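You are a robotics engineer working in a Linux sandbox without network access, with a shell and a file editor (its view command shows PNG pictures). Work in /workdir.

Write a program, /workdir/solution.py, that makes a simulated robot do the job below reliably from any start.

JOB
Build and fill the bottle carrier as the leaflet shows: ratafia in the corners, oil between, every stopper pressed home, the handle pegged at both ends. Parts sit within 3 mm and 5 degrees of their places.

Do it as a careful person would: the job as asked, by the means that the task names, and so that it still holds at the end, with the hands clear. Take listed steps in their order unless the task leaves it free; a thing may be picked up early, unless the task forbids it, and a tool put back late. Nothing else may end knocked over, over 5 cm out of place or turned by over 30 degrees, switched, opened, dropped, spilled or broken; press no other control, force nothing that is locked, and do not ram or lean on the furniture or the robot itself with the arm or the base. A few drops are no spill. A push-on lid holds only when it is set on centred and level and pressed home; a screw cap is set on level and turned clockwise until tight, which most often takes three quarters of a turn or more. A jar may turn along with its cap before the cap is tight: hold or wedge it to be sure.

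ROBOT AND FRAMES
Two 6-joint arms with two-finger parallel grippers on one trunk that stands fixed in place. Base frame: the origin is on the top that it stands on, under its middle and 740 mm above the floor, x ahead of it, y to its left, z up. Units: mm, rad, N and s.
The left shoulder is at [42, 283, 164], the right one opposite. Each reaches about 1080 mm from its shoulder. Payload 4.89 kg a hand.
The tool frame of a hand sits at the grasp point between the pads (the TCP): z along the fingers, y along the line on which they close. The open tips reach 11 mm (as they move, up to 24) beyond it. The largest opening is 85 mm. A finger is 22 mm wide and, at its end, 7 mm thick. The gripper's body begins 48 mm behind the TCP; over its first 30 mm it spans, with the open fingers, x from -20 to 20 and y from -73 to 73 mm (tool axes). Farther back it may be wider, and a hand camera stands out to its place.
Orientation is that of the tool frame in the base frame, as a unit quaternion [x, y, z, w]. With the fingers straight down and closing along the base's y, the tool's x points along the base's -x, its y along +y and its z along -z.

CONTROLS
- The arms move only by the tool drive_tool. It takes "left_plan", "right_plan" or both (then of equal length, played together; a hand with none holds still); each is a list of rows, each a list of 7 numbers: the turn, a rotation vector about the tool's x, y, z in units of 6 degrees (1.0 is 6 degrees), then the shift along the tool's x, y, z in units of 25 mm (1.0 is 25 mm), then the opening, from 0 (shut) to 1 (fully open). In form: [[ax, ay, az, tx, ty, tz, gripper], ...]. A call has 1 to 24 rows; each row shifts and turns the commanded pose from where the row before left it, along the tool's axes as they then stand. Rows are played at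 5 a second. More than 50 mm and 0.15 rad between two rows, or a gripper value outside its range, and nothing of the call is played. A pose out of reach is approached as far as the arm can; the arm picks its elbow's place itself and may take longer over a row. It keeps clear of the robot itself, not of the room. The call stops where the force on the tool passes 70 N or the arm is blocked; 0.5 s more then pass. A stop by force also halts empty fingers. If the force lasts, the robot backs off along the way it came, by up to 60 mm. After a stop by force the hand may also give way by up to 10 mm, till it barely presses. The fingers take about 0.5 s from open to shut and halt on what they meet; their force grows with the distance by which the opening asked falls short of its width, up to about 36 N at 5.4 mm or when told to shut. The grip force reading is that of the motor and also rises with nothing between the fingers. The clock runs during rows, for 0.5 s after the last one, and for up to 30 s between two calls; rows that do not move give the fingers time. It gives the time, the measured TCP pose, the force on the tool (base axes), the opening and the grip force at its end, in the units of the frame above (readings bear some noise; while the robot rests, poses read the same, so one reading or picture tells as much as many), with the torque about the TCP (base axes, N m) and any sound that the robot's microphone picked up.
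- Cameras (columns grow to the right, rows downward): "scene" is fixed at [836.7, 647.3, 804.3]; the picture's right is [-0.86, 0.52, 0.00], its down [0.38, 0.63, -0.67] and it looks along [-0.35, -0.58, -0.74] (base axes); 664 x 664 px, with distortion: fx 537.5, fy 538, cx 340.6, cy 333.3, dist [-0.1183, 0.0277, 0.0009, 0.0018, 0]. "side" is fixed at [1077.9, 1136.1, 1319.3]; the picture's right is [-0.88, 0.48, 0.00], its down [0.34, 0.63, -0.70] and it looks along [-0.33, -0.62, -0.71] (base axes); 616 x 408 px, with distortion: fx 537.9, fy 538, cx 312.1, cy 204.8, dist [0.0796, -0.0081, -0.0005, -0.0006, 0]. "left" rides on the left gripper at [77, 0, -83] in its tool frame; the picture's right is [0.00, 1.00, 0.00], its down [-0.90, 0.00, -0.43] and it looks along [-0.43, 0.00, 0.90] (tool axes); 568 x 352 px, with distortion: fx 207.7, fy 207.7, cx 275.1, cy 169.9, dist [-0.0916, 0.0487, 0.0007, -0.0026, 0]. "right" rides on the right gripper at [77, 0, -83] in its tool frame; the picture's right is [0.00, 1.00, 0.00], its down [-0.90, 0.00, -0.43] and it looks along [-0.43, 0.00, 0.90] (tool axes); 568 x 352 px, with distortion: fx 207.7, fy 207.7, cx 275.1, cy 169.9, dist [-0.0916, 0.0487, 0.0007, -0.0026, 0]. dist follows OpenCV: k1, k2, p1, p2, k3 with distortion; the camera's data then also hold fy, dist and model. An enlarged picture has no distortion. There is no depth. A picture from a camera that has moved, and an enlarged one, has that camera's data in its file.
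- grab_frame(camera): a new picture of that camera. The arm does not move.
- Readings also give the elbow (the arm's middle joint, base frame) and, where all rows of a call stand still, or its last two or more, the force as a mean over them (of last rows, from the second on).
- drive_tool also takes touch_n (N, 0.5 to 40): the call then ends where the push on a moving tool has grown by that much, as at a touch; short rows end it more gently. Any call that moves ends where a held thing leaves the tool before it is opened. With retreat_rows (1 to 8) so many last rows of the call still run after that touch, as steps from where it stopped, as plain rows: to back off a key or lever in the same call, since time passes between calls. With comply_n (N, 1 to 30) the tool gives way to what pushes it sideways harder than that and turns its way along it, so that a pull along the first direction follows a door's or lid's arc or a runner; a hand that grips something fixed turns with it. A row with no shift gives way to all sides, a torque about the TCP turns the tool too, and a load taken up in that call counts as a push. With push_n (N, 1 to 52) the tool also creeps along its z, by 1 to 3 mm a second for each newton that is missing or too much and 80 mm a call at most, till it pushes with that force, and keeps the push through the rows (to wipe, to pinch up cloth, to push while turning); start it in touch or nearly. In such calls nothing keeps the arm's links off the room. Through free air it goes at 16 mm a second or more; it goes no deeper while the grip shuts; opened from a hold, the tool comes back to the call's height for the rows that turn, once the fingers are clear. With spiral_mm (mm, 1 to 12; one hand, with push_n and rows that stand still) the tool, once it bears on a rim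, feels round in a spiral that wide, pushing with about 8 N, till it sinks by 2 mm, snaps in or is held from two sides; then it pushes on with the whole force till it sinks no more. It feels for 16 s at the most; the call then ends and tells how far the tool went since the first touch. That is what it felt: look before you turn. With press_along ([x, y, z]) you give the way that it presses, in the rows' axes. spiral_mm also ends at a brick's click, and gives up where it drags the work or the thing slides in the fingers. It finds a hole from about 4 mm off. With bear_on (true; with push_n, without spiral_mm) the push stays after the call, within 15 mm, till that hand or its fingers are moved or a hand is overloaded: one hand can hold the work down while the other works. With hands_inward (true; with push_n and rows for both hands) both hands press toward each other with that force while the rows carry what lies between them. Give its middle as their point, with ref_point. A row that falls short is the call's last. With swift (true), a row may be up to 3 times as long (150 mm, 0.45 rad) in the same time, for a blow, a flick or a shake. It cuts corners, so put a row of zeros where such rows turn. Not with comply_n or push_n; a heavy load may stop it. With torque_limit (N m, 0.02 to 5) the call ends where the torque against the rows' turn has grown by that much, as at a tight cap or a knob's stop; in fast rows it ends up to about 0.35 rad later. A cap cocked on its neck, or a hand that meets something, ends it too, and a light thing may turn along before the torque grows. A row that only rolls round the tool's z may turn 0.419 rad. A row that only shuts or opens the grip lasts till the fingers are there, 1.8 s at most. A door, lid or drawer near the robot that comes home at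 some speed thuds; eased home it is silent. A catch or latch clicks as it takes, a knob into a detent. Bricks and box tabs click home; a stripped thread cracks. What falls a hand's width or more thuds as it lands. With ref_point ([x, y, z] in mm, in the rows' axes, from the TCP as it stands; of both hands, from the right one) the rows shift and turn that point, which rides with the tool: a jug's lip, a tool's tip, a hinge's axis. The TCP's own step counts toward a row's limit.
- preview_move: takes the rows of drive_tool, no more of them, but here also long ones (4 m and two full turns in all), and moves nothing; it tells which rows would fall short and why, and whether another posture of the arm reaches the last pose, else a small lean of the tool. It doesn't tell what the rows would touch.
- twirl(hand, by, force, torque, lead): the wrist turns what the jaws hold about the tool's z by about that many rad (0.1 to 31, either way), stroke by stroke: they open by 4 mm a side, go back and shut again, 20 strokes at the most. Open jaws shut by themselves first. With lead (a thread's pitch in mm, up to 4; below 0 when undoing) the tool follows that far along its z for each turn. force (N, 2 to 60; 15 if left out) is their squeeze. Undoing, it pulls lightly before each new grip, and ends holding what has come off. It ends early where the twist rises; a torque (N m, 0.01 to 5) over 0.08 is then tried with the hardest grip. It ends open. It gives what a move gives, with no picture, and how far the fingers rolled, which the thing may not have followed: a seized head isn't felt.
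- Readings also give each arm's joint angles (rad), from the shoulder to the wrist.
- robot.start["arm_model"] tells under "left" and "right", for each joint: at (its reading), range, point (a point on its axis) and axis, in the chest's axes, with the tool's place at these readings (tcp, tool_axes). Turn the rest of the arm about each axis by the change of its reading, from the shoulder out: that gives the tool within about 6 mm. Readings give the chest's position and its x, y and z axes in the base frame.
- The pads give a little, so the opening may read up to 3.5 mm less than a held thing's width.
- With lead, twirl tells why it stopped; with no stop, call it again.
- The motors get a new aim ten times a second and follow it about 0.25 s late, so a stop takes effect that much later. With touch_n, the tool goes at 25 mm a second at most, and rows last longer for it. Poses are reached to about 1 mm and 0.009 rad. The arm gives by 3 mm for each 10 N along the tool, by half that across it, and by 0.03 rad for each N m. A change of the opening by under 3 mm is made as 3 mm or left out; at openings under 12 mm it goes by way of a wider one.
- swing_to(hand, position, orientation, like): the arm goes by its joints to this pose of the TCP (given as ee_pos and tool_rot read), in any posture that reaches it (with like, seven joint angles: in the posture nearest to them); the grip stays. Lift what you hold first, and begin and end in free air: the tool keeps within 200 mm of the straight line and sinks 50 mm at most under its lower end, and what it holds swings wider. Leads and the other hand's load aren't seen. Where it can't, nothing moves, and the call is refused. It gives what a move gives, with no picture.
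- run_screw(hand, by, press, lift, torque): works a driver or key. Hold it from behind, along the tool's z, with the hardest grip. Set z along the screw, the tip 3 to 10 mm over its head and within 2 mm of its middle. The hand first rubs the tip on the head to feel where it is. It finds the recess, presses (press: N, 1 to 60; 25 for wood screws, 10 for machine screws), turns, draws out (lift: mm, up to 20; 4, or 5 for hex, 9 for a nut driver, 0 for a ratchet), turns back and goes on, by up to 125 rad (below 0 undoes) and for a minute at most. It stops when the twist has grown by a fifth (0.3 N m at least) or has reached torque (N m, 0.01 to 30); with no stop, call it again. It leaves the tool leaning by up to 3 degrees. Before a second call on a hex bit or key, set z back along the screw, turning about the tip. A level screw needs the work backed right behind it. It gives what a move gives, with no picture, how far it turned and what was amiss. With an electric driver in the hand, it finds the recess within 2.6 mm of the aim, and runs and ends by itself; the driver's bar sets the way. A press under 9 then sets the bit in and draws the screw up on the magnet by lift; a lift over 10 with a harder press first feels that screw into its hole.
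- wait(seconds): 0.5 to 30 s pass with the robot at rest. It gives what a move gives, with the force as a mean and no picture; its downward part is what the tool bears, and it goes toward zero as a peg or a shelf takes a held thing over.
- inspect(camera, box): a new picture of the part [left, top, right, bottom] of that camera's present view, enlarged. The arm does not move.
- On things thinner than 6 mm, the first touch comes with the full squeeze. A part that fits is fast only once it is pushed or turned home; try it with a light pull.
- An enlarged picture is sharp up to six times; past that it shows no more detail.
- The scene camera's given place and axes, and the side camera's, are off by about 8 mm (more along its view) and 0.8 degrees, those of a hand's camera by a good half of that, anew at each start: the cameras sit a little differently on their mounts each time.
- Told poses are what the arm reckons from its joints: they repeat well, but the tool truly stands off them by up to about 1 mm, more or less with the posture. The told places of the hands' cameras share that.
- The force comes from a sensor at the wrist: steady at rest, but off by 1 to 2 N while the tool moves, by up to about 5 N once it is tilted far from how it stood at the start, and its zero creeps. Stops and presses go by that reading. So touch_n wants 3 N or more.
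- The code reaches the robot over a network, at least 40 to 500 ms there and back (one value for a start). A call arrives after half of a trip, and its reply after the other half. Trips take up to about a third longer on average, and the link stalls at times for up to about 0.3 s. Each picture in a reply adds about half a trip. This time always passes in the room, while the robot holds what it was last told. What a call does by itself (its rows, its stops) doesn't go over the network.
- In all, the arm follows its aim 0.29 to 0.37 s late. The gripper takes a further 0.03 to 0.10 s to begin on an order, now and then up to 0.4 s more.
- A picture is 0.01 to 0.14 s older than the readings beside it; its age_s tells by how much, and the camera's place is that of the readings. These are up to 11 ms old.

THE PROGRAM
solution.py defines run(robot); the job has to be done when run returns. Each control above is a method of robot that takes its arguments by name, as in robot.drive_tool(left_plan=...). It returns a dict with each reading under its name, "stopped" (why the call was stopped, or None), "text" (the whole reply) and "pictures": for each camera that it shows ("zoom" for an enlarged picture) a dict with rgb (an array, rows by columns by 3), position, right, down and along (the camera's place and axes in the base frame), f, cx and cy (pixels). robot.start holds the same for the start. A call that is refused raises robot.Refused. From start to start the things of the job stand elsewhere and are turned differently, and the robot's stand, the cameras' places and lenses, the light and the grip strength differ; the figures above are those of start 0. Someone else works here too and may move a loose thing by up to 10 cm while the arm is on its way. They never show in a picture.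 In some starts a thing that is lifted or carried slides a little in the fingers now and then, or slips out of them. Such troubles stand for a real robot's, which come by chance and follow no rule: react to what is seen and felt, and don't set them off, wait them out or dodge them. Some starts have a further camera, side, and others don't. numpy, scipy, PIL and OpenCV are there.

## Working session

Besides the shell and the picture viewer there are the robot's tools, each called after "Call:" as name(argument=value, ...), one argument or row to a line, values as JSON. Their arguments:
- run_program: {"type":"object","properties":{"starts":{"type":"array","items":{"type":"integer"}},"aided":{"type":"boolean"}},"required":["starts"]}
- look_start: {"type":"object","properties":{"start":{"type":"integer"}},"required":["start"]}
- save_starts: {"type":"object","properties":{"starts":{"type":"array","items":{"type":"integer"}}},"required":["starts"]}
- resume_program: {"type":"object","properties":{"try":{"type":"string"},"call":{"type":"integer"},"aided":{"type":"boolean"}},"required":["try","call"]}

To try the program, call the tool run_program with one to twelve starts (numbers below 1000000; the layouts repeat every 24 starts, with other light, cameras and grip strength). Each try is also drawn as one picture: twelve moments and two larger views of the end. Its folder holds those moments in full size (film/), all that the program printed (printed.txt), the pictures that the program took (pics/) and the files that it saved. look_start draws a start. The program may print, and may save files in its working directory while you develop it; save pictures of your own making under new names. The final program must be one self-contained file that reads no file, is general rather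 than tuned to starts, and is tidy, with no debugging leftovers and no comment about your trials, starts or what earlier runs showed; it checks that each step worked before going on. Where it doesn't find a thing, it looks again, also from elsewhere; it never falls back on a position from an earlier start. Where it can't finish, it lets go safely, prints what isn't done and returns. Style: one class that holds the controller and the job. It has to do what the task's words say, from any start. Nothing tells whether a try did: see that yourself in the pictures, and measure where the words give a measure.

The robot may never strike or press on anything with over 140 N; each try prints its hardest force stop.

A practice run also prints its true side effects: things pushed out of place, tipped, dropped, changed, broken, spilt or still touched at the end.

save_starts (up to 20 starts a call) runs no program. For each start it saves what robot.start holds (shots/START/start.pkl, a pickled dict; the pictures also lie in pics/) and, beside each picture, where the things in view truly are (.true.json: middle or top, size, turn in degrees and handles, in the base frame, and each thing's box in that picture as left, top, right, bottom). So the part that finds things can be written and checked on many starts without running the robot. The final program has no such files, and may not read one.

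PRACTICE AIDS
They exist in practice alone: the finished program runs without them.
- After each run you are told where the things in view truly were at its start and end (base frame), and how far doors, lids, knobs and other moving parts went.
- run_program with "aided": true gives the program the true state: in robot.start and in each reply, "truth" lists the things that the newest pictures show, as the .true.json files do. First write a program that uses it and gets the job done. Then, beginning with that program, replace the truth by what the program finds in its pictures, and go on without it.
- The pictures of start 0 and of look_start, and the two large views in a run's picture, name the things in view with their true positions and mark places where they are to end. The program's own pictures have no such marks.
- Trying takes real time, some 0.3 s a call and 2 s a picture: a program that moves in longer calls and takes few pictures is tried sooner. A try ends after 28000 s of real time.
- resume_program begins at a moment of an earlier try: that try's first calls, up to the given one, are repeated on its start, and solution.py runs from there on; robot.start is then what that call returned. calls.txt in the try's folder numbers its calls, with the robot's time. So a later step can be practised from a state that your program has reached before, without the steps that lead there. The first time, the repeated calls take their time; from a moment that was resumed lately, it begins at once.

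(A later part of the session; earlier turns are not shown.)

```bash
cd /workdir; grep -vE "w 85.0" runs/033_start49/log.txt | awk '/PICK .* peg/{f=1} f' | cut -c1-170 | tail -n +14| head -40; echo; grep -vE "w 85.0" runs/033_start63/log.txt | awk '/PICK .* handle/{f=1} f' | cut -c1-170 | tail -n +30| head -50
```

```text
1322.9 #536   drive left {'touch_n': 4} w None -> 18.1 (625.8 32.8 55.4|36.6 t23.2) F [0.6 0.1 1.3]  
1325.6 #537   drive left {'touch_n': 6} w None -> 18.1 (611.8 22.8 55.3|36.7 t23.0) F [0.0 -0.8 1.3] stopped in row 9 (left hand): TOUC 
1325.6 #537   slide_in True short -0.42
1327.3 #538   drive left {} w 30 -> 30.0 (611.8 22.8 55.3|36.7 t23.0) F [-0.3 -0.7 1.2]  
1329.3 #539 CHECK
1329.3 #539 PICK left peg (668.1 -67.4 9.0|124.5 t0.0) heading 125 tilt 0 cpu 164
1349.0 #540   drive left {} w 32 -> 32.8 (631.9 37.2 65.2|36.7 t23.0) F [-0.2 -1.1 0.8]  
1363.2 #544   fit76 peg [105] sh 0.94 n 130 d [-1.0 -0.9 0.0] [0.0 0.0 -4.0] (669.4 -67.6 9.0|120.5 t0.0)
1367.4 #546   settle  [0.22 0.24 0.05] [0.00 -0.00 0.04]
1369.7 #547   drive left {'touch_n': 6} w None -> 32.8 (669.4 -67.2 30.3|-59.4 t0.0) F [-0.8 -0.2 1.9]  
1369.7 #547   settle  [0.35 0.20 0.05] [0.00 -0.00 0.04]
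1371.3 #548   drive left {} w 0 -> 18.1 (669.4 -67.2 30.2|-59.4 t0.0) F [-0.7 0.3 2.3]  
1373.6 #549 CHECK
1373.6 #549 SETDOWN left (628.1 92.6 9.0|-25.5 t0.0)
1384.6 #551   settle  [-0.06 -0.09 -0.60] [0.14 0.09 -0.11]
1388.2 #552   drive left {'touch_n': 4} w None -> 18.1 (628.8 92.5 30.1|154.5 t0.2) F [-1.2 0.3 2.4] stopped in row 14 (left hand): TOU 
1389.8 #553   drive left {} w 32 -> 32.1 (628.8 92.5 30.1|154.5 t0.2) F [-1.2 0.3 1.6]  
1394.2 #556   fit77 peg [106] sh 0.88 n 123 d [-0.2 -0.1 0.0] [0.0 0.0 -0.1] (628.3 92.7 9.0|-25.7 t0.0)
1394.2 #556 PICK right peg (628.3 92.7 9.0|-25.7 t0.0) heading -26 tilt 24 cpu 168
1402.3 #558   drive right {} w 32 -> 32.3 (409.5 -254.9 510.3|-179.9 t0.4) F [0.1 0.8 0.5]  
1407.8 #560   fit78 peg [107] sh 0.83 n 106 d [-1.3 -0.2 0.0] [0.0 0.0 0.2] (627.0 93.1 9.0|-25.6 t0.0)
1412.0 #562   settle  [-0.17 -0.35 0.57] [-0.11 0.05 -0.03]
1415.2 #563   drive right {'touch_n': 6} w None -> 32.3 (616.3 103.9 56.7|154.0 t24.5) F [-0.6 1.6 -0.4] stopped in row 7 (right hand): the arm was blocked (forearm on so
1415.2 #563   EXTRA the right forearm leant on something, up to 82 N 
1415.2 #563   EXTRA hardest press of base, trunk or arm so far 81 N
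1415.2 #563   EXTRA stops so far 1
1415.2 #563 PRINT Trouble: the fingers met something on the way to the peg
1415.2 #563 CHECK
1419.3 #564   EXTRA hardest press of base, trunk or arm so far 81 N
1419.3 #564   EXTRA stops so far 1
1423.3 #565   EXTRA hardest press of base, trunk or arm so far 81 N
1423.3 #565   EXTRA stops so far 1
1428.0 #566   EXTRA hardest press of base, trunk or arm so far 81 N
1428.0 #566   EXTRA stops so far 1
1433.2 #568   EXTRA hardest press of base, trunk or arm so far 81 N
1433.2 #568   EXTRA stops so far 1
1438.3 #570   EXTRA hardest press of base, trunk or arm so far 81 N
1438.3 #570   EXTRA stops so far 1
1442.1 #572   EXTRA hardest press of base, trunk or arm so far 81 N
1442.1 #572   EXTRA stops so far 1

1067.5 #443   drive right {'touch_n': 6} w None -> 30.4 (86.3 -120.2 30.2|-119.6 t0.0) F [0.2 -0.1 0.2]  
1067.5 #443   settle  [0.36 0.28 -0.05] [-0.00 -0.00 -0.16]
1069.1 #444   drive right {} w 0 -> 18.0 (86.2 -120.2 30.2|-119.6 t0.0) F [0.2 -0.5 0.5]  
1071.3 #445 CHECK
1071.3 #445 SETDOWN right (65.7 -119.9 9.0|152.6 t0.0)
1076.0 #446   settle  [0.04 -0.24 -0.60] [-0.14 -0.08 0.06]
1079.5 #447   drive right {'touch_n': 4} w None -> 18.0 (65.4 -119.5 30.2|-27.5 t0.2) F [-0.1 -1.0 0.6] stopped in row 14 (right hand): TO 
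1081.0 #448   drive right {} w 32 -> 32.0 (65.4 -119.6 30.2|-27.5 t0.2) F [0.0 -0.9 -0.4]  
1085.2 #451   fit68 peg [80] sh 0.94 n 131 d [0.9 -0.0 0.0] [0.0 0.0 -0.1] (65.0 -119.2 9.0|152.5 t0.0)
1085.2 #451 PICK right peg (65.0 -119.2 9.0|152.5 t0.0) heading 153 tilt 24 cpu 114
1088.4 #453   fit69 peg [81] sh 0.86 n 112 d [0.4 0.3 0.0] [0.0 0.0 -0.2] (64.5 -119.3 9.0|152.4 t0.0)
1095.4 #457   settle [0.1 0.1 -0.1][-0.1 -0.3 -0.1] [-0.18 -0.17 -0.08] [0.17 0.22 0.16]
1097.6 #458   drive right {'touch_n': 6} w None -> 32.0 (76.9 -125.9 28.3|-27.5 t24.2) F [0.8 -1.1 -0.7]  
1097.6 #458   settle  [-0.14 -0.13 0.23] [0.17 0.22 0.16]
1099.2 #459   drive right {} w 0 -> 18.0 (76.9 -125.9 28.3|-27.5 t24.2) F [0.7 -1.2 -0.5]  
1101.4 #460 CHECK
1116.5 #464   fit70 carrier [82] sh 0.82 n 233 d [-0.1 0.8 0.0] [0.0 0.0 -0.0] (211.7 -2.5 0.0|89.2 t0.0)
1123.1 #465   drive right {'touch_n': 7} w None -> 18.0 (214.5 155.7 55.3|89.2 t24.2) F [-1.0 0.1 0.0]  
1123.1 #466   fit71 peg [83] sh 0.98 n 49 d [-0.0 -0.3 -0.4] [-0.0 -1.1 0.0] (214.0 141.6 35.8|-90.9 t1.0)
1123.1 #466   fit72 other [83] sh 0.64 n 27 d [0.0 0.1 0.4] [0.0 0.0 0.0] (213.3 106.2 36.4|-90.8 t0.0)
1125.3 #467   settle  [0.18 -0.32 -0.14] [-0.30 0.19 0.06]
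1127.3 #468   drive right {'touch_n': 4} w None -> 18.0 (214.5 135.6 56.1|89.5 t23.3) F [-0.6 0.5 0.3]  
1129.8 #469   drive right {'touch_n': 6} w None -> 18.0 (214.5 118.9 56.3|89.4 t23.1) F [-1.3 0.4 -0.1] stopped in row 9 (right hand): TOU 
1129.8 #469   slide_in True short -1.10
1131.4 #470   drive right {} w 30 -> 30.0 (214.5 119.0 56.3|89.3 t23.0) F [-1.1 0.4 0.0]  
1133.4 #471 CHECK
1133.4 #471 PICK left peg (77.9 49.9 9.0|123.3 t0.0) heading -147 tilt 20 cpu 128
1153.7 #474   drive left {} w 51 -> 51.2 (409.0 256.7 509.6|179.9 t0.2) F [-0.6 0.3 0.0]  
1161.8 #477   fit73 peg [84] sh 0.99 n 136 d [-0.1 0.5 0.0] [0.0 0.0 2.5] (77.5 49.6 9.0|125.8 t0.0)
1163.9 #478   settle  [0.26 0.25 -0.19] [0.26 -0.18 -0.01]
1166.1 #479   drive left {'touch_n': 6} w None -> 51.2 (77.2 62.7 26.9|35.8 t19.9) F [-0.5 -0.2 0.7]  
1166.1 #479   settle  [0.43 0.31 0.07] [0.22 -0.08 -0.00]
1167.7 #480   drive left {} w 0 -> 38.8 (77.1 62.7 26.7|35.8 t19.9) F [-0.6 -0.1 0.7]  
1169.9 #481 CHECK
1169.9 #481 SETDOWN left (17.9 109.9 9.0|-146.7 t0.0)
1172.8 #482   EXTRA left hand out of reach, approached as far as the arm can row 10 (row 10: the arm would meet the robot's body; short by 6.0 mm and 0.105 rad)
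1172.8 #482 PRINT Trouble: the left hand did not get where it was sent: None
1172.8 #482 CHECK
1212.2 #497 STOCK True leafle(392.1 127.6 0.0|-174.1 t0.0) carrie(211.7 -2.5 0.0|89.2 t0.0)
1212.2 #497 CHECK
1212.2 #497 SETDOWN left (77.5 49.6 9.0|125.8 t0.0)
1221.5 #499   settle  [0.60 -0.40 0.52] [-0.03 -0.01 -0.14]
1225.0 #500   drive left {'touch_n': 4} w None -> 38.8 (77.4 61.6 26.7|35.6 t19.9) F [-0.7 -0.4 1.9] stopped in row 14 (left hand): TOU 
1226.6 #501   drive left {} w 51 -> 50.8 (77.4 61.6 26.7|35.6 t19.9) F [-0.5 -0.2 0.5]  
1230.8 #504   fit74 peg [91] sh 0.99 n 136 d [-0.3 1.1 0.0] [0.0 0.0 -0.1] (76.8 47.9 9.0|125.5 t0.0)
1230.8 #504 PICK left peg (76.8 47.9 9.0|125.5 t0.0) heading 36 tilt 20 cpu 140
1250.0 #507   fit75 peg [92] sh 0.99 n 114 d [-0.2 -0.3 0.0] [0.0 0.0 0.2] (77.1 47.9 9.0|125.8 t0.0)
1253.8 #509   settle  [0.54 -0.17 -0.11] [-0.08 -0.12 0.20]
1256.0 #510   drive left {'touch_n': 6} w None -> 50.8 (77.6 61.3 26.3|-144.0 t20.1) F [-0.6 0.0 0.5]  
1256.0 #510   settle  [0.52 -0.09 -0.22] [0.03 -0.06 0.19]
```

```bash
cd /workdir && wc -l dev/p[1-7]_*.py && cat dev/p1_*.py dev/p2_*.py
```

```text
  218 dev/p1_geom.py
  271 dev/p2_parts.py
  160 dev/p3_vision.py
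  173 dev/p4_search.py
  380 dev/p5_core.py
  561 dev/p6_job.py
 1763 total
"""Builds and fills the bottle carrier: dividers, bottles, stoppers, handle, pegs.

Lengths are in mm, angles in rad, forces in N. A pose is a 4 x 4 matrix.
"""
import heapq
from itertools import islice
from types import SimpleNamespace as Bag

import cv2
import numpy as np
from scipy import ndimage, optimize
from scipy.spatial.transform import Rotation

X, Y, Z = np.eye(3)
DEG = np.pi / 180
HANDS = ("left", "right")


# ---------------------------------------------------------------- poses

def shift(x=0.0, y=0.0, z=0.0):
    pose = np.eye(4)
    pose[:3, 3] = x, y, z
    return pose


def turn(rotvec):
    pose = np.eye(4)
    pose[:3, :3] = cv2.Rodrigues(np.asarray(rotvec, float))[0]
    return pose


def nudge(step):
    """The pose of a step [shift, rotation vector]."""
    return shift(*step[:3]) @ turn(step[3:])


def step_of(pose):
    return np.r_[pose[:3, 3], Rotation.from_matrix(pose[:3, :3]).as_rotvec()]


def inv(pose):
    back = np.eye(4)
    back[:3, :3] = pose[:3, :3].T
    back[:3, 3] = -pose[:3, :3].T @ pose[:3, 3]
    return back


def apply(pose, points):
    return np.asarray(points, float) @ pose[:3, :3].T + pose[:3, 3]


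def flat(x, y, yaw=0.0, z=0.0):
    return shift(x, y, z) @ turn(Z * yaw)


def yaw_of(pose):
    return np.arctan2(pose[1, 0], pose[0, 0])


def tilt_of(pose):
    return np.arccos(np.clip(abs(pose[2, 2]), 0, 1))


def wrap(angle, period=2 * np.pi):
    return (angle + period / 2) % period - period / 2


def unit(v):
    return v / np.maximum(np.linalg.norm(v, axis=-1, keepdims=True), 1e-9)


def apart(a, b):
    """The distance of two poses, seen from above."""
    return np.linalg.norm(a[:2, 3] - b[:2, 3])


def hand_pose(point, heading=0.0, lean=0.0):
    """Fingers down at point, the camera facing the heading; lean swings the fingers that way."""
    return flat(point[0], point[1], heading, point[2]) @ turn(Y * (np.pi - lean))


def heading_of(tool):
    return np.arctan2(-tool[0, 1], tool[1, 1])


CAMERA = shift(77, 0, -83) @ turn(Y * -25.5 * DEG) @ turn(Z * np.pi / 2)


def camera_pose(picture):
    axes = np.array([picture[k] for k in ("right", "down", "along")], float).T
    u, _, vt = np.linalg.svd(axes)
    pose = shift(*picture["position"])
    pose[:3, :3] = u @ vt
    return pose


# ---------------------------------------------------------------- solids

def block(x0, x1, y0, y1, z0, z1):
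    """A box: the pose of its middle, its half sizes, and that it is not round."""
    lo, hi = np.array([x0, y0, z0], float), np.array([x1, y1, z1], float)
    return shift(*(lo + hi) / 2), abs(hi - lo) / 2, False


def drum(radius, z0, z1):
    return block(-radius, radius, -radius, radius, z0, z1)[:2] + (True,)


def placed(pose, blocks):
    return [(pose @ frame, half, is_round) for frame, half, is_round in blocks]


def pack(blocks):
    """Blocks as arrays of their axes, middles, half sizes and roundness."""
    frames, halves, is_round = (np.array(column) for column in zip(*blocks))
    return frames[:, :3, :3], frames[:, :3, 3], halves, is_round


def distances(packed, points):
    """The signed distance from each packed block to each point."""
    axes, middles, halves, is_round = packed
    local = abs((points[None] - middles[:, None]) @ axes)
    local[is_round, :, :2] = np.linalg.norm(local[is_round, :, :2], axis=2, keepdims=True) * [1, 0]
    out = local - halves[:, None]
    return np.linalg.norm(np.maximum(out, 0), axis=2) + np.minimum(out.max(axis=2), 0)


def distance_to(blocks, points):
    return distances(pack(blocks), points).min(axis=0)


def gap(some, others):
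    """The least distance between two sets of spheres, each given as middles and radii."""
    return (np.linalg.norm(some[0][:, None] - others[0], axis=2) - some[1][:, None] - others[1]).min()


def hidden(eye, points, blocks):
    """Which of the points lie behind a block."""
    if not blocks or not len(points):
        return np.zeros(len(points), bool)
    axes, middles, halves, is_round = pack(blocks)
    origin = (eye - middles)[:, None] @ axes
    way = unit(points - eye)[None] @ axes
    way[abs(way) < 1e-9] = 1e-9
    a, b = (-halves[:, None] - origin) / way, (halves[:, None] - origin) / way
    enter, leave = np.minimum(a, b), np.maximum(a, b)
    o, w = origin[is_round, :, :2], way[is_round, :, :2]
    nearest = -(o * w).sum(2) / (w * w).sum(2)
    room = halves[is_round, :1] ** 2 - ((o + w * nearest[..., None]) ** 2).sum(2)
    chord = np.sqrt(np.maximum(room, 0) / (w * w).sum(2))
    enter[is_round, :, :2], leave[is_round, :, :2] = (nearest - chord)[..., None], (nearest + chord)[..., None]
    enter, leave = enter.max(axis=2), leave.min(axis=2)
    return ((leave > enter + 0.5) & (leave > 5) & (enter < np.linalg.norm(points - eye, axis=1) - 2)).any(axis=0)


def skin(blocks, pitch):
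    """Points all over the blocks' surfaces."""
    points = []
    for frame, half, is_round in blocks:
        ticks = [np.linspace(-1, 1, int(2 * h / pitch) + 2) for h in half]
        grid = np.stack(np.meshgrid(*ticks), -1).reshape(-1, 3)
        grid = grid[abs(grid).max(axis=1) > 0.999]
        if is_round:
            grid[:, :2] = unit(grid[:, :2]) * abs(grid[:, :2]).max(axis=1, keepdims=True)
        points.append(apply(frame, grid * half))
    return np.vstack(points)


# ---------------------------------------------------------------- edges
# An edge sample is a row: point, direction, the normals of its two faces, and
# whether it shows also where both faces are seen.

def ridge(a, b, normal1, normal2, pitch, sharp=True):
    a, b = np.asarray(a, float), np.asarray(b, float)
    count = max(1, round(np.linalg.norm(b - a) / pitch))
    points = a + (b - a) * ((np.arange(count) + 0.5) / count)[:, None]
    return np.c_[points, np.tile(np.r_[unit(b - a), normal1, normal2, sharp], (count, 1))]


def edges_of(blocks, pitch):
    """The outer edges of blocks that are joined to one body."""
    rows = []
    for frame, half, _ in blocks:
        for along, first, second in ((X, Z, Y), (Y, Z, X), (Z, X, Y)):
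            for n1, n2 in ((first * i, second * j) for i in (1, -1) for j in (1, -1)):
                middle = frame[:3, 3] + (n1 + n2) * half
                n1, n2 = (n2, n1) if n1[2] < 0 else (n1, n2)
                rows.append(ridge(middle - along * half, middle + along * half, n1, n2, pitch, n1[2] > 0))
    rows = np.vstack(rows)
    aside = (rows[:, 6:9] - rows[:, 9:12]) * 0.3
    return rows[(distance_to(blocks, rows[:, :3] + aside) > 0) & (distance_to(blocks, rows[:, :3] - aside) > 0)]


def lathe(profile, pitch, sharp=(), facets=48):
    """The edges of a profile [(radius, z), ...], listed from below, that is turned about z."""
    profile = np.array(profile, float)
    slopes = unit(np.diff(profile, axis=0))
    normals = np.c_[slopes[:, 1], np.zeros(len(slopes)), -slopes[:, 0]]
    points = np.c_[profile[:, 0], np.zeros(len(profile)), profile[:, 1]]
    half = turn(Z * np.pi / facets)[:3, :3]
    rows = [ridge(points[i], points[i + 1], half @ n, half.T @ n, pitch, False)
            for i, n in enumerate(normals) if abs(n[2]) < 0.6]
    rows += [np.r_[points[i], Y, normals[i], normals[i - 1], i in sharp][None] for i in range(1, len(normals))]
    return np.vstack([moved(turn(Z * 2 * np.pi * k / facets), np.vstack(rows)) for k in range(facets)])


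def ring(radius, facets=48):
    """The edge of a hole in a face that looks along z."""
    row = np.r_[X * radius, Y, Z, -X, True][None]
    return np.vstack([moved(turn(Z * 2 * np.pi * k / facets), row) for k in range(facets)])


def moved(pose, edges):
    turned = (edges[:, :12].reshape(-1, 4, 3) @ pose[:3, :3].T).reshape(-1, 12)
    return np.c_[turned[:, :3] + pose[:3, 3], turned[:, 3:], edges[:, 12]]


# ---------------------------------------------------------------- the parts
# Each part's origin is under its middle; a peg's is in the middle of its head.

SIDES = (1, -1)
RIM, FLOOR, CELL = 58.0, 6.0, 53.0
SOCKET_FACE, SOCKET_FLOOR, HOLE_HEIGHT = 99.7, 12.0, 36.0
BOTTLE_HEIGHT, CORK_HEIGHT, SHANK = 125.0, 29.0, 14.0
HANDLE_HEIGHT, BAR_HEIGHT, BAR_RADIUS = 175.0, 163.0, 9.0
PIN_TIP = 30.0
ALONG_X = turn(Y * np.pi / 2)

BRIGHT = (1.0, 0.0, 0.0)
REDDER = (0.7, -1.0, 0.0)


def shape(blocks, edges, tone=None):
    """Tone is the mix of red, green and blue in which the part stands out from what is behind it."""
    return Bag(blocks=blocks, edges=edges, tone=tone, skin=skin(blocks, 12))


def boxy(blocks, pitch, tone=None):
    return shape(blocks, edges_of(blocks, pitch), tone)


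def carrier_shape():
    blocks = [block(-85, 85, -58.5, 58.5, 0, FLOOR)]
    for s in SIDES:
        blocks += [block(-85, 85, s * 50.5, s * 58.5, 0, RIM), block(s * 77, s * 85, -50.5, 50.5, 0, RIM),
                   block(s * 93.6, s * SOCKET_FACE, -18.4, 18.4, 0, RIM)]
        blocks += [block(s * 85, s * 93.6, t * 11.4, t * 18.4, 0, RIM) for t in SIDES]
    edges = edges_of(blocks, 2.5)
    return shape(blocks, edges[edges[:, 2] > 10], BRIGHT)


def divider_shape(half_length, slots, slots_up):
    cuts = [-half_length] + [x + s * 2.9 for x in slots for s in (-1, 1)] + [half_length]
    whole, cut = ((0, 25), (25, 50)) if slots_up else ((25, 50), (0, 25))
    blocks = [block(-half_length, half_length, -2.5, 2.5, *whole)]
    return boxy(blocks + [block(a, b, -2.5, 2.5, *cut) for a, b in zip(cuts[::2], cuts[1::2])], 1.5)


def bottle_shape():
    profile = [(0, 0), (19.5, 0), (21.6, 2.5), (21.6, 70), (20.5, 78), (16.5, 87), (12.2, 94), (11, 99),
               (11, 117), (12.5, 118.5), (12.5, 124.3), (11.8, 125), (0, 125)]
    edges = np.vstack([lathe(profile, 3), moved(shift(z=123.8), ring(8.2))])
    return shape([drum(21.6, 0, 78), drum(18, 78, 90), drum(12.5, 90, BOTTLE_HEIGHT)], edges)


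def cork_shape():
    head = [(0, SHANK), (13.4, SHANK), (13.4, 27.4), (11.9, CORK_HEIGHT), (0, CORK_HEIGHT)]
    return shape([drum(8.3, 0, SHANK), drum(13.4, SHANK, 27.4)], lathe(head, 2, sharp=(2, 3)))


def handle_shape():
    legs = [block(s * 85.3, s * 93.3, -11, 11, 0, HANDLE_HEIGHT) for s in SIDES]
    bar = shift(z=BAR_HEIGHT) @ ALONG_X
    edges = np.vstack([edges_of(legs, 2.5), moved(bar, lathe([(BAR_RADIUS, -83), (BAR_RADIUS, 83)], 4))])
    return shape(legs + placed(bar, [drum(BAR_RADIUS, -85.3, 85.3)]), edges)


def peg_shape():
    """The head is a cube with bevelled edges; the pin points along x."""
    rows = [moved(ALONG_X, lathe([(3.5, 9.5), (3.5, PIN_TIP - 3), (2, PIN_TIP), (0, PIN_TIP)], 1, facets=32))]
    faces = [s * axis for axis in (X, Y, Z) for s in SIDES]
    for face, next_face in ((a, b) for a in faces for b in faces if a @ b == 0):
        middle, along = face * 9 + next_face * 7.5, np.cross(face, next_face) * 7.5
        rows.append(ridge(middle - along, middle + along, face, unit(face + next_face), 1, False))
    return shape([block(-9, 9, -9, 9, -9, 9)] + placed(ALONG_X, [drum(3.5, 9, PIN_TIP)]), np.vstack(rows))


def leaflet_shape():
    """The origin is in the middle of the sheet's foot; it faces along x."""
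    slope, sheet = turn(Y * -30 * DEG), [block(-6, 0, -210, 210, 0, 302)]
    stand = [block(-215, -5, -210, 210, 0, 8), block(-150, -80, -170, 170, 0, 130)]
    return shape(placed(slope, sheet) + stand, moved(slope, edges_of(sheet, 5)), BRIGHT)


SHAPES = {
    "carrier": carrier_shape(),
    "long divider": divider_shape(76.6, (-CELL / 2, CELL / 2), True),
    "short divider": divider_shape(50.1, (0,), False),
    "bottle": bottle_shape(),
    "cork": cork_shape(),
    "handle": handle_shape(),
    "peg": peg_shape(),
    "leaflet": leaflet_shape(),
    "rack": boxy([block(-46, 46, -23, 23, 0, 12), block(-41, 41, -10, 10, 12, 24)], 3),
    "tray": boxy([block(-24, 24, -24, 24, 0, 18)], 3),
    "stand": boxy([block(-105, 105, -32, 32, 0, 12)] + [block(s * 79, s * 100, -17, 17, 12, 30) for s in SIDES], 3),
}


MOUTH = Bag(blocks=[], tone=None, edges=np.vstack([moved(shift(z=BOTTLE_HEIGHT - 0.9), ring(8.4)),
                                                   moved(shift(z=BOTTLE_HEIGHT), ring(12.1))]))

# A peg's hole, about the place of the peg.
HOLE = Bag(blocks=[], tone=None, edges=moved(shift(x=9) @ inv(ALONG_X), ring(3.85)))


def seats():
    """The places in the carrier, in the leaflet's order."""
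    cells = [(x, y) for x in (0, CELL, -CELL) for y in (CELL / 2, -CELL / 2)]
    places = [("long divider", flat(0, 0, 0, FLOOR))]
    places += [("short divider", flat(s * CELL / 2, 0, np.pi / 2, FLOOR)) for s in SIDES]
    places += [("bottle", flat(x, y, 0, FLOOR)) for x, y in cells]
    places += [("cork", flat(x, y, 0, FLOOR + BOTTLE_HEIGHT - SHANK)) for x, y in cells]
    places += [("handle", flat(0, 0, 0, SOCKET_FLOOR))]
    places += [("peg", flat(s * (SOCKET_FACE + 9), 0, np.pi * (s > 0), HOLE_HEIGHT)) for s in SIDES]
    return [Bag(kind=kind, pose=pose, oil=kind == "bottle" and pose[0, 3] == 0, part=None, pressed=False)
            for kind, pose in places]


def handling(grasps, hover, lookout, entry, turns, loose, held):
    """How a part is taken and put.

    hover: the height of the last look before it is taken; lookout and entry: where it is held, off its
    place, for a look at the carrier and before it goes in; turns: in how many turns about z it fits
    there; loose and held: how far (mm, degrees) it may be from where it is expected, on the table and
    in the fingers.
    """
    scale = np.array([1, 1, 1, DEG, DEG, DEG])
    return Bag(grasps=grasps, hover=hover, lookout=lookout, entry=entry, loose=loose * scale, held=held * scale,
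               turns=[turn(Z * 2 * np.pi * k / turns) for k in range(turns)])


def pinches(points, headings, thick, opening, leans=(0,), rolls=(0,), depth=0.0, floor=-np.inf):
    """Grasps that put the tips of the shut fingers that deep beyond one of the points; angles in degrees.

    Leaning fingers are raised until their lower corners are above the floor.
    """
    return [Bag(pose=hand_pose((x, y, max(z, floor + 11 * abs(np.sin(lean * DEG)))), heading * DEG, lean * DEG)
                @ turn(X * roll * DEG) @ shift(z=depth - tip_reach(thick)), thick=thick, opening=opening)
            for x, y, z in points for roll in rolls for lean in leans for heading in headings]


# ---------------------------------------------------------------- the robot

POST = [drum(54, 0, 50), drum(32, 50, 100), block(-115, 64, -30, 30, 82, 118)] + placed(
    shift(z=110) @ turn(Y * -15 * DEG), [block(-20, 20, -20, 20, 0, 700)])


def walls(table_front, window_behind):
    """The window wall with its sill and the side wall. The robot has the window in its back, or across the table."""
    blocks = [block(-500, -218, -900, 900, 0, 1200), block(-300, -117, -900, 900, 0, 300),
              block(-300, -107, -900, 900, 245, 305), block(-400, 900, -1100, -860, 0, 1200)]
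    return placed(shift(np.clip(table_front - 703, -48, 0)) if window_behind else flat(618, 0, np.pi), blocks)


def tip_reach(width):
    """How far the fingertips stand beyond the TCP."""
    return 24.3 - 57.15 + np.sqrt(57.15 ** 2 - (width / 2 - 6.5) ** 2)


def hand_blocks(width):
    h, t = width / 2, tip_reach(width)
    blocks = [block(-20, 20, -min(78, 63 + width / 5), min(78, 63 + width / 5), -97, min(-48, t - 72)),
              drum(38, -142, -97), block(-57, -30, -25, 25, -126, -80)]
    for s in SIDES:
        blocks += [block(-11, 11, s * h, s * (h + 7), t - 38, t),
                   block(-12.5, 12.5, s * (h + 7), s * (h + 12.5), t - 40, t - 7),
                   block(-15, 15, s * h, s * (h + 34), t - 56, t - 39),
                   block(-19.5, 19.5, s * h * 0.6, s * min(78, h + 44), t - 72, t - 56)]
    return blocks


CAMERA_BODY = [block(38, 98, -19, 19, -126, -81)]


def pad_shape():
    """The edges of the open pads, as their hand's camera sees them."""
    rows = []
    for s in SIDES:
        inner, outer = s * 42.75, s * 49.45
        rows += [ridge((x, y, -22), (x, y, 6), n1, n2, 0.8)
                 for x, y, n1, n2 in ((-11, inner, -s * Y, -X), (11, inner, -s * Y, X), (11, outer, X, s * Y))]
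        rows += [ridge((11, s * 43.8, z), (11, s * 47.6, z), X, Z * np.sign(z), 0.25) for z in (7.95, -26.4)]
        rows.append(ridge((-7, inner, 11.1), (7, inner, 11.1), -s * Y, Z, 0.4))
    return Bag(blocks=[], edges=np.vstack(rows), tone=None)


PADS = pad_shape()


def arm_spheres(model):
    """Spheres round an arm's links at the model's joint readings: link, middle and radius."""
    p, axis = np.array(model["point"], float), np.array(model["axis"], float)
    aside, tool_z = unit(p[1] - p[0]), np.array(model["tool_axes"][2], float)
    elbow, wrist = p[3] + aside * 131, p[6] - tool_z * 100
    links = [(0, p[0] - Z * 120, p[0] + Z * 20, 66), (0, p[0], p[1] + aside * 20, 62), (1, p[1], elbow, 53),
             (3, elbow + aside * 10, p[3], 58), (3, p[3], p[4], 44), (4, p[4] - aside * 10, p[5], 45),
             (4, p[5] - unit(wrist - p[5]) * 15, wrist, 45), (5, wrist - tool_z * 15, p[6], 44)]
    rows = [np.r_[link, a + (b - a) * t, radius] for link, a, b, radius in links
            for t in np.linspace(0, 1, int(np.linalg.norm(b - a) / 30) + 2)]
    return np.array(rows)


HAND_SPHERES = np.array([[0, 0, -110, 48], [70, 0, -100, 36], [0, 45, -65, 38], [0, -45, -65, 38],
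                         [0, 30, -10, 32], [0, -30, -10, 32]], float)


def link_poses(arm, angles):
    """How each link has moved from where the model has it."""
    poses, pose = [], np.eye(4)
    for point, axis, angle in zip(arm.points, arm.axes, angles - arm.at):
        joint = turn(axis * angle)
        joint[:3, 3] = point - joint[:3, :3] @ point
        pose = pose @ joint
        poses.append(pose)
    return np.array(poses)


def follow(arm, angles, goal, unwind=False):
    """The joint angles near the given ones that put the tool at the goal, or None."""
    for _ in range(30 if unwind else 8):
        poses = link_poses(arm, angles)
        tool = poses[-1] @ arm.tool
        error = np.r_[goal[:3, 3] - tool[:3, 3], 200 * cv2.Rodrigues(goal[:3, :3] @ tool[:3, :3].T)[0].ravel()]
        if np.linalg.norm(error) < 1.0:
            angles = np.r_[angles[:-1], wrap(angles[-1])] if unwind else angles
            inside = (angles >= arm.range[:, 0] + 0.05) & (angles <= arm.range[:, 1] - 0.05)
            return angles if np.all(inside | ~arm.axes.any(axis=1)) else None
        axes = (poses[:, :3, :3] @ arm.axes[..., None])[..., 0]
        points = (poses[:, :3, :3] @ arm.points[..., None])[..., 0] + poses[:, :3, 3]
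        slope = np.c_[np.cross(axes, tool[:3, 3] - points), 200 * axes].T
        step = slope.T @ np.linalg.solve(slope @ slope.T + 25 * np.eye(6), error)
        angles = angles + step / max(1.0, abs(step[:-1]).max() / 0.4)
    return None


def line(start, goal, pace=45.0, swing=0.13, laps=0, ease=False):
    """Poses on the straight way to the goal, one for each row; laps picks the way round."""
    spin = wrap(heading_of(goal) - heading_of(start)) + 2 * np.pi * laps
    rest = step_of(inv(start) @ turn(Z * -spin) @ goal)[3:]
    way = goal[:3, 3] - start[:3, 3]
    count = max(1, int(np.ceil(max(np.linalg.norm(way) / pace, (abs(spin) + np.linalg.norm(rest)) / swing))))
    speeds = np.r_[0.25, 0.6, np.ones(count - 1), 0.5, 0.15] if ease else np.ones(count)
    poses = []
    for t in np.cumsum(speeds) / speeds.sum():
        pose = turn(Z * spin * t) @ start @ turn(rest * t)
        pose[:3, 3] = start[:3, 3] + way * t
        poses.append(pose)
    return poses


def board_pinches(places):
    return (pinches([(x, 0, 27) for x in places], BOTH_WAYS, 5, 22)
            + pinches([(x, 0, 33) for x in places], BOTH_WAYS, 5, 22, (15, -15, 28, -28, 40, -40)))


BOTH_WAYS = (0, 180)
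HANDLING = {
    "carrier": handling(pinches([(0, s * 54.5, 36) for s in SIDES], BOTH_WAYS, 8, 26), 150, None, None, 1,
                        (8, 8, 0, 0, 0, 4), (6, 2, 6, 3, 3, 2)),
    "long divider": handling(board_pinches((0, 49, -49)), 90, Z * 74, Z * 74, 2,
                             (8, 8, 0, 2, 0, 5), (9, 0.7, 9, 0, 8, 0.7)),
    "short divider": handling(board_pinches((24, -24)), 70, Z * 74, Z * 74, 2,
                              (8, 8, 0, 2, 0, 5), (9, 0.7, 9, 0, 8, 0.7)),
    "bottle": handling(pinches([(0, 0, 121)], range(0, 360, 30), 25, 42, (0, 22, -25, -45), depth=21), 70, Z * 143, Z * 143, 12,
                       (8, 8, 0, 0, 0, 0), (6, 0.7, 8, 1, 6, 0)),
    "cork": handling(pinches([(0, 0, 16.5)], range(0, 360, 20), 27, 38, (0, 22, -22, -40), floor=14), 70, Z * 50, Z * 50, 12,
                     (8, 8, 0, 0, 0, 0), (5, 0.7, 4, 0, 6, 0)),
    "handle": handling(pinches([(0, 0, BAR_HEIGHT)], BOTH_WAYS, 18, 50, (0, 18, -18, 33, -33), (0, 22, -22, 42, -42), 15), 90,
                       Z * 150, Z * 68, 2, (12, 12, 0, 7, 0, 5), (9, 0.7, 6, 6, 5, 1)),
    "peg": handling(pinches([(-4, 0, -3)], [0], 18, 32, [24]), 60, X * -50 + Z * 130, X * -36, 1,
                    (8, 8, 0, 0, 0, 25), (0, 0.7, 5, 0, 10, 2)),
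}
# Grasps that serve to move a peg, though not to put it in: across its head, or end to end.
PEG_PINCHES = (pinches([(0, 0, -3)], BOTH_WAYS, 18, 32, (0, 20, -20, 35, -35, -50), floor=-7.5)
               + pinches([(10.5, 0, -4)], (90, 270), 39, 51, (0, 20, -20, 33, -33, -45), floor=-7.5))
```

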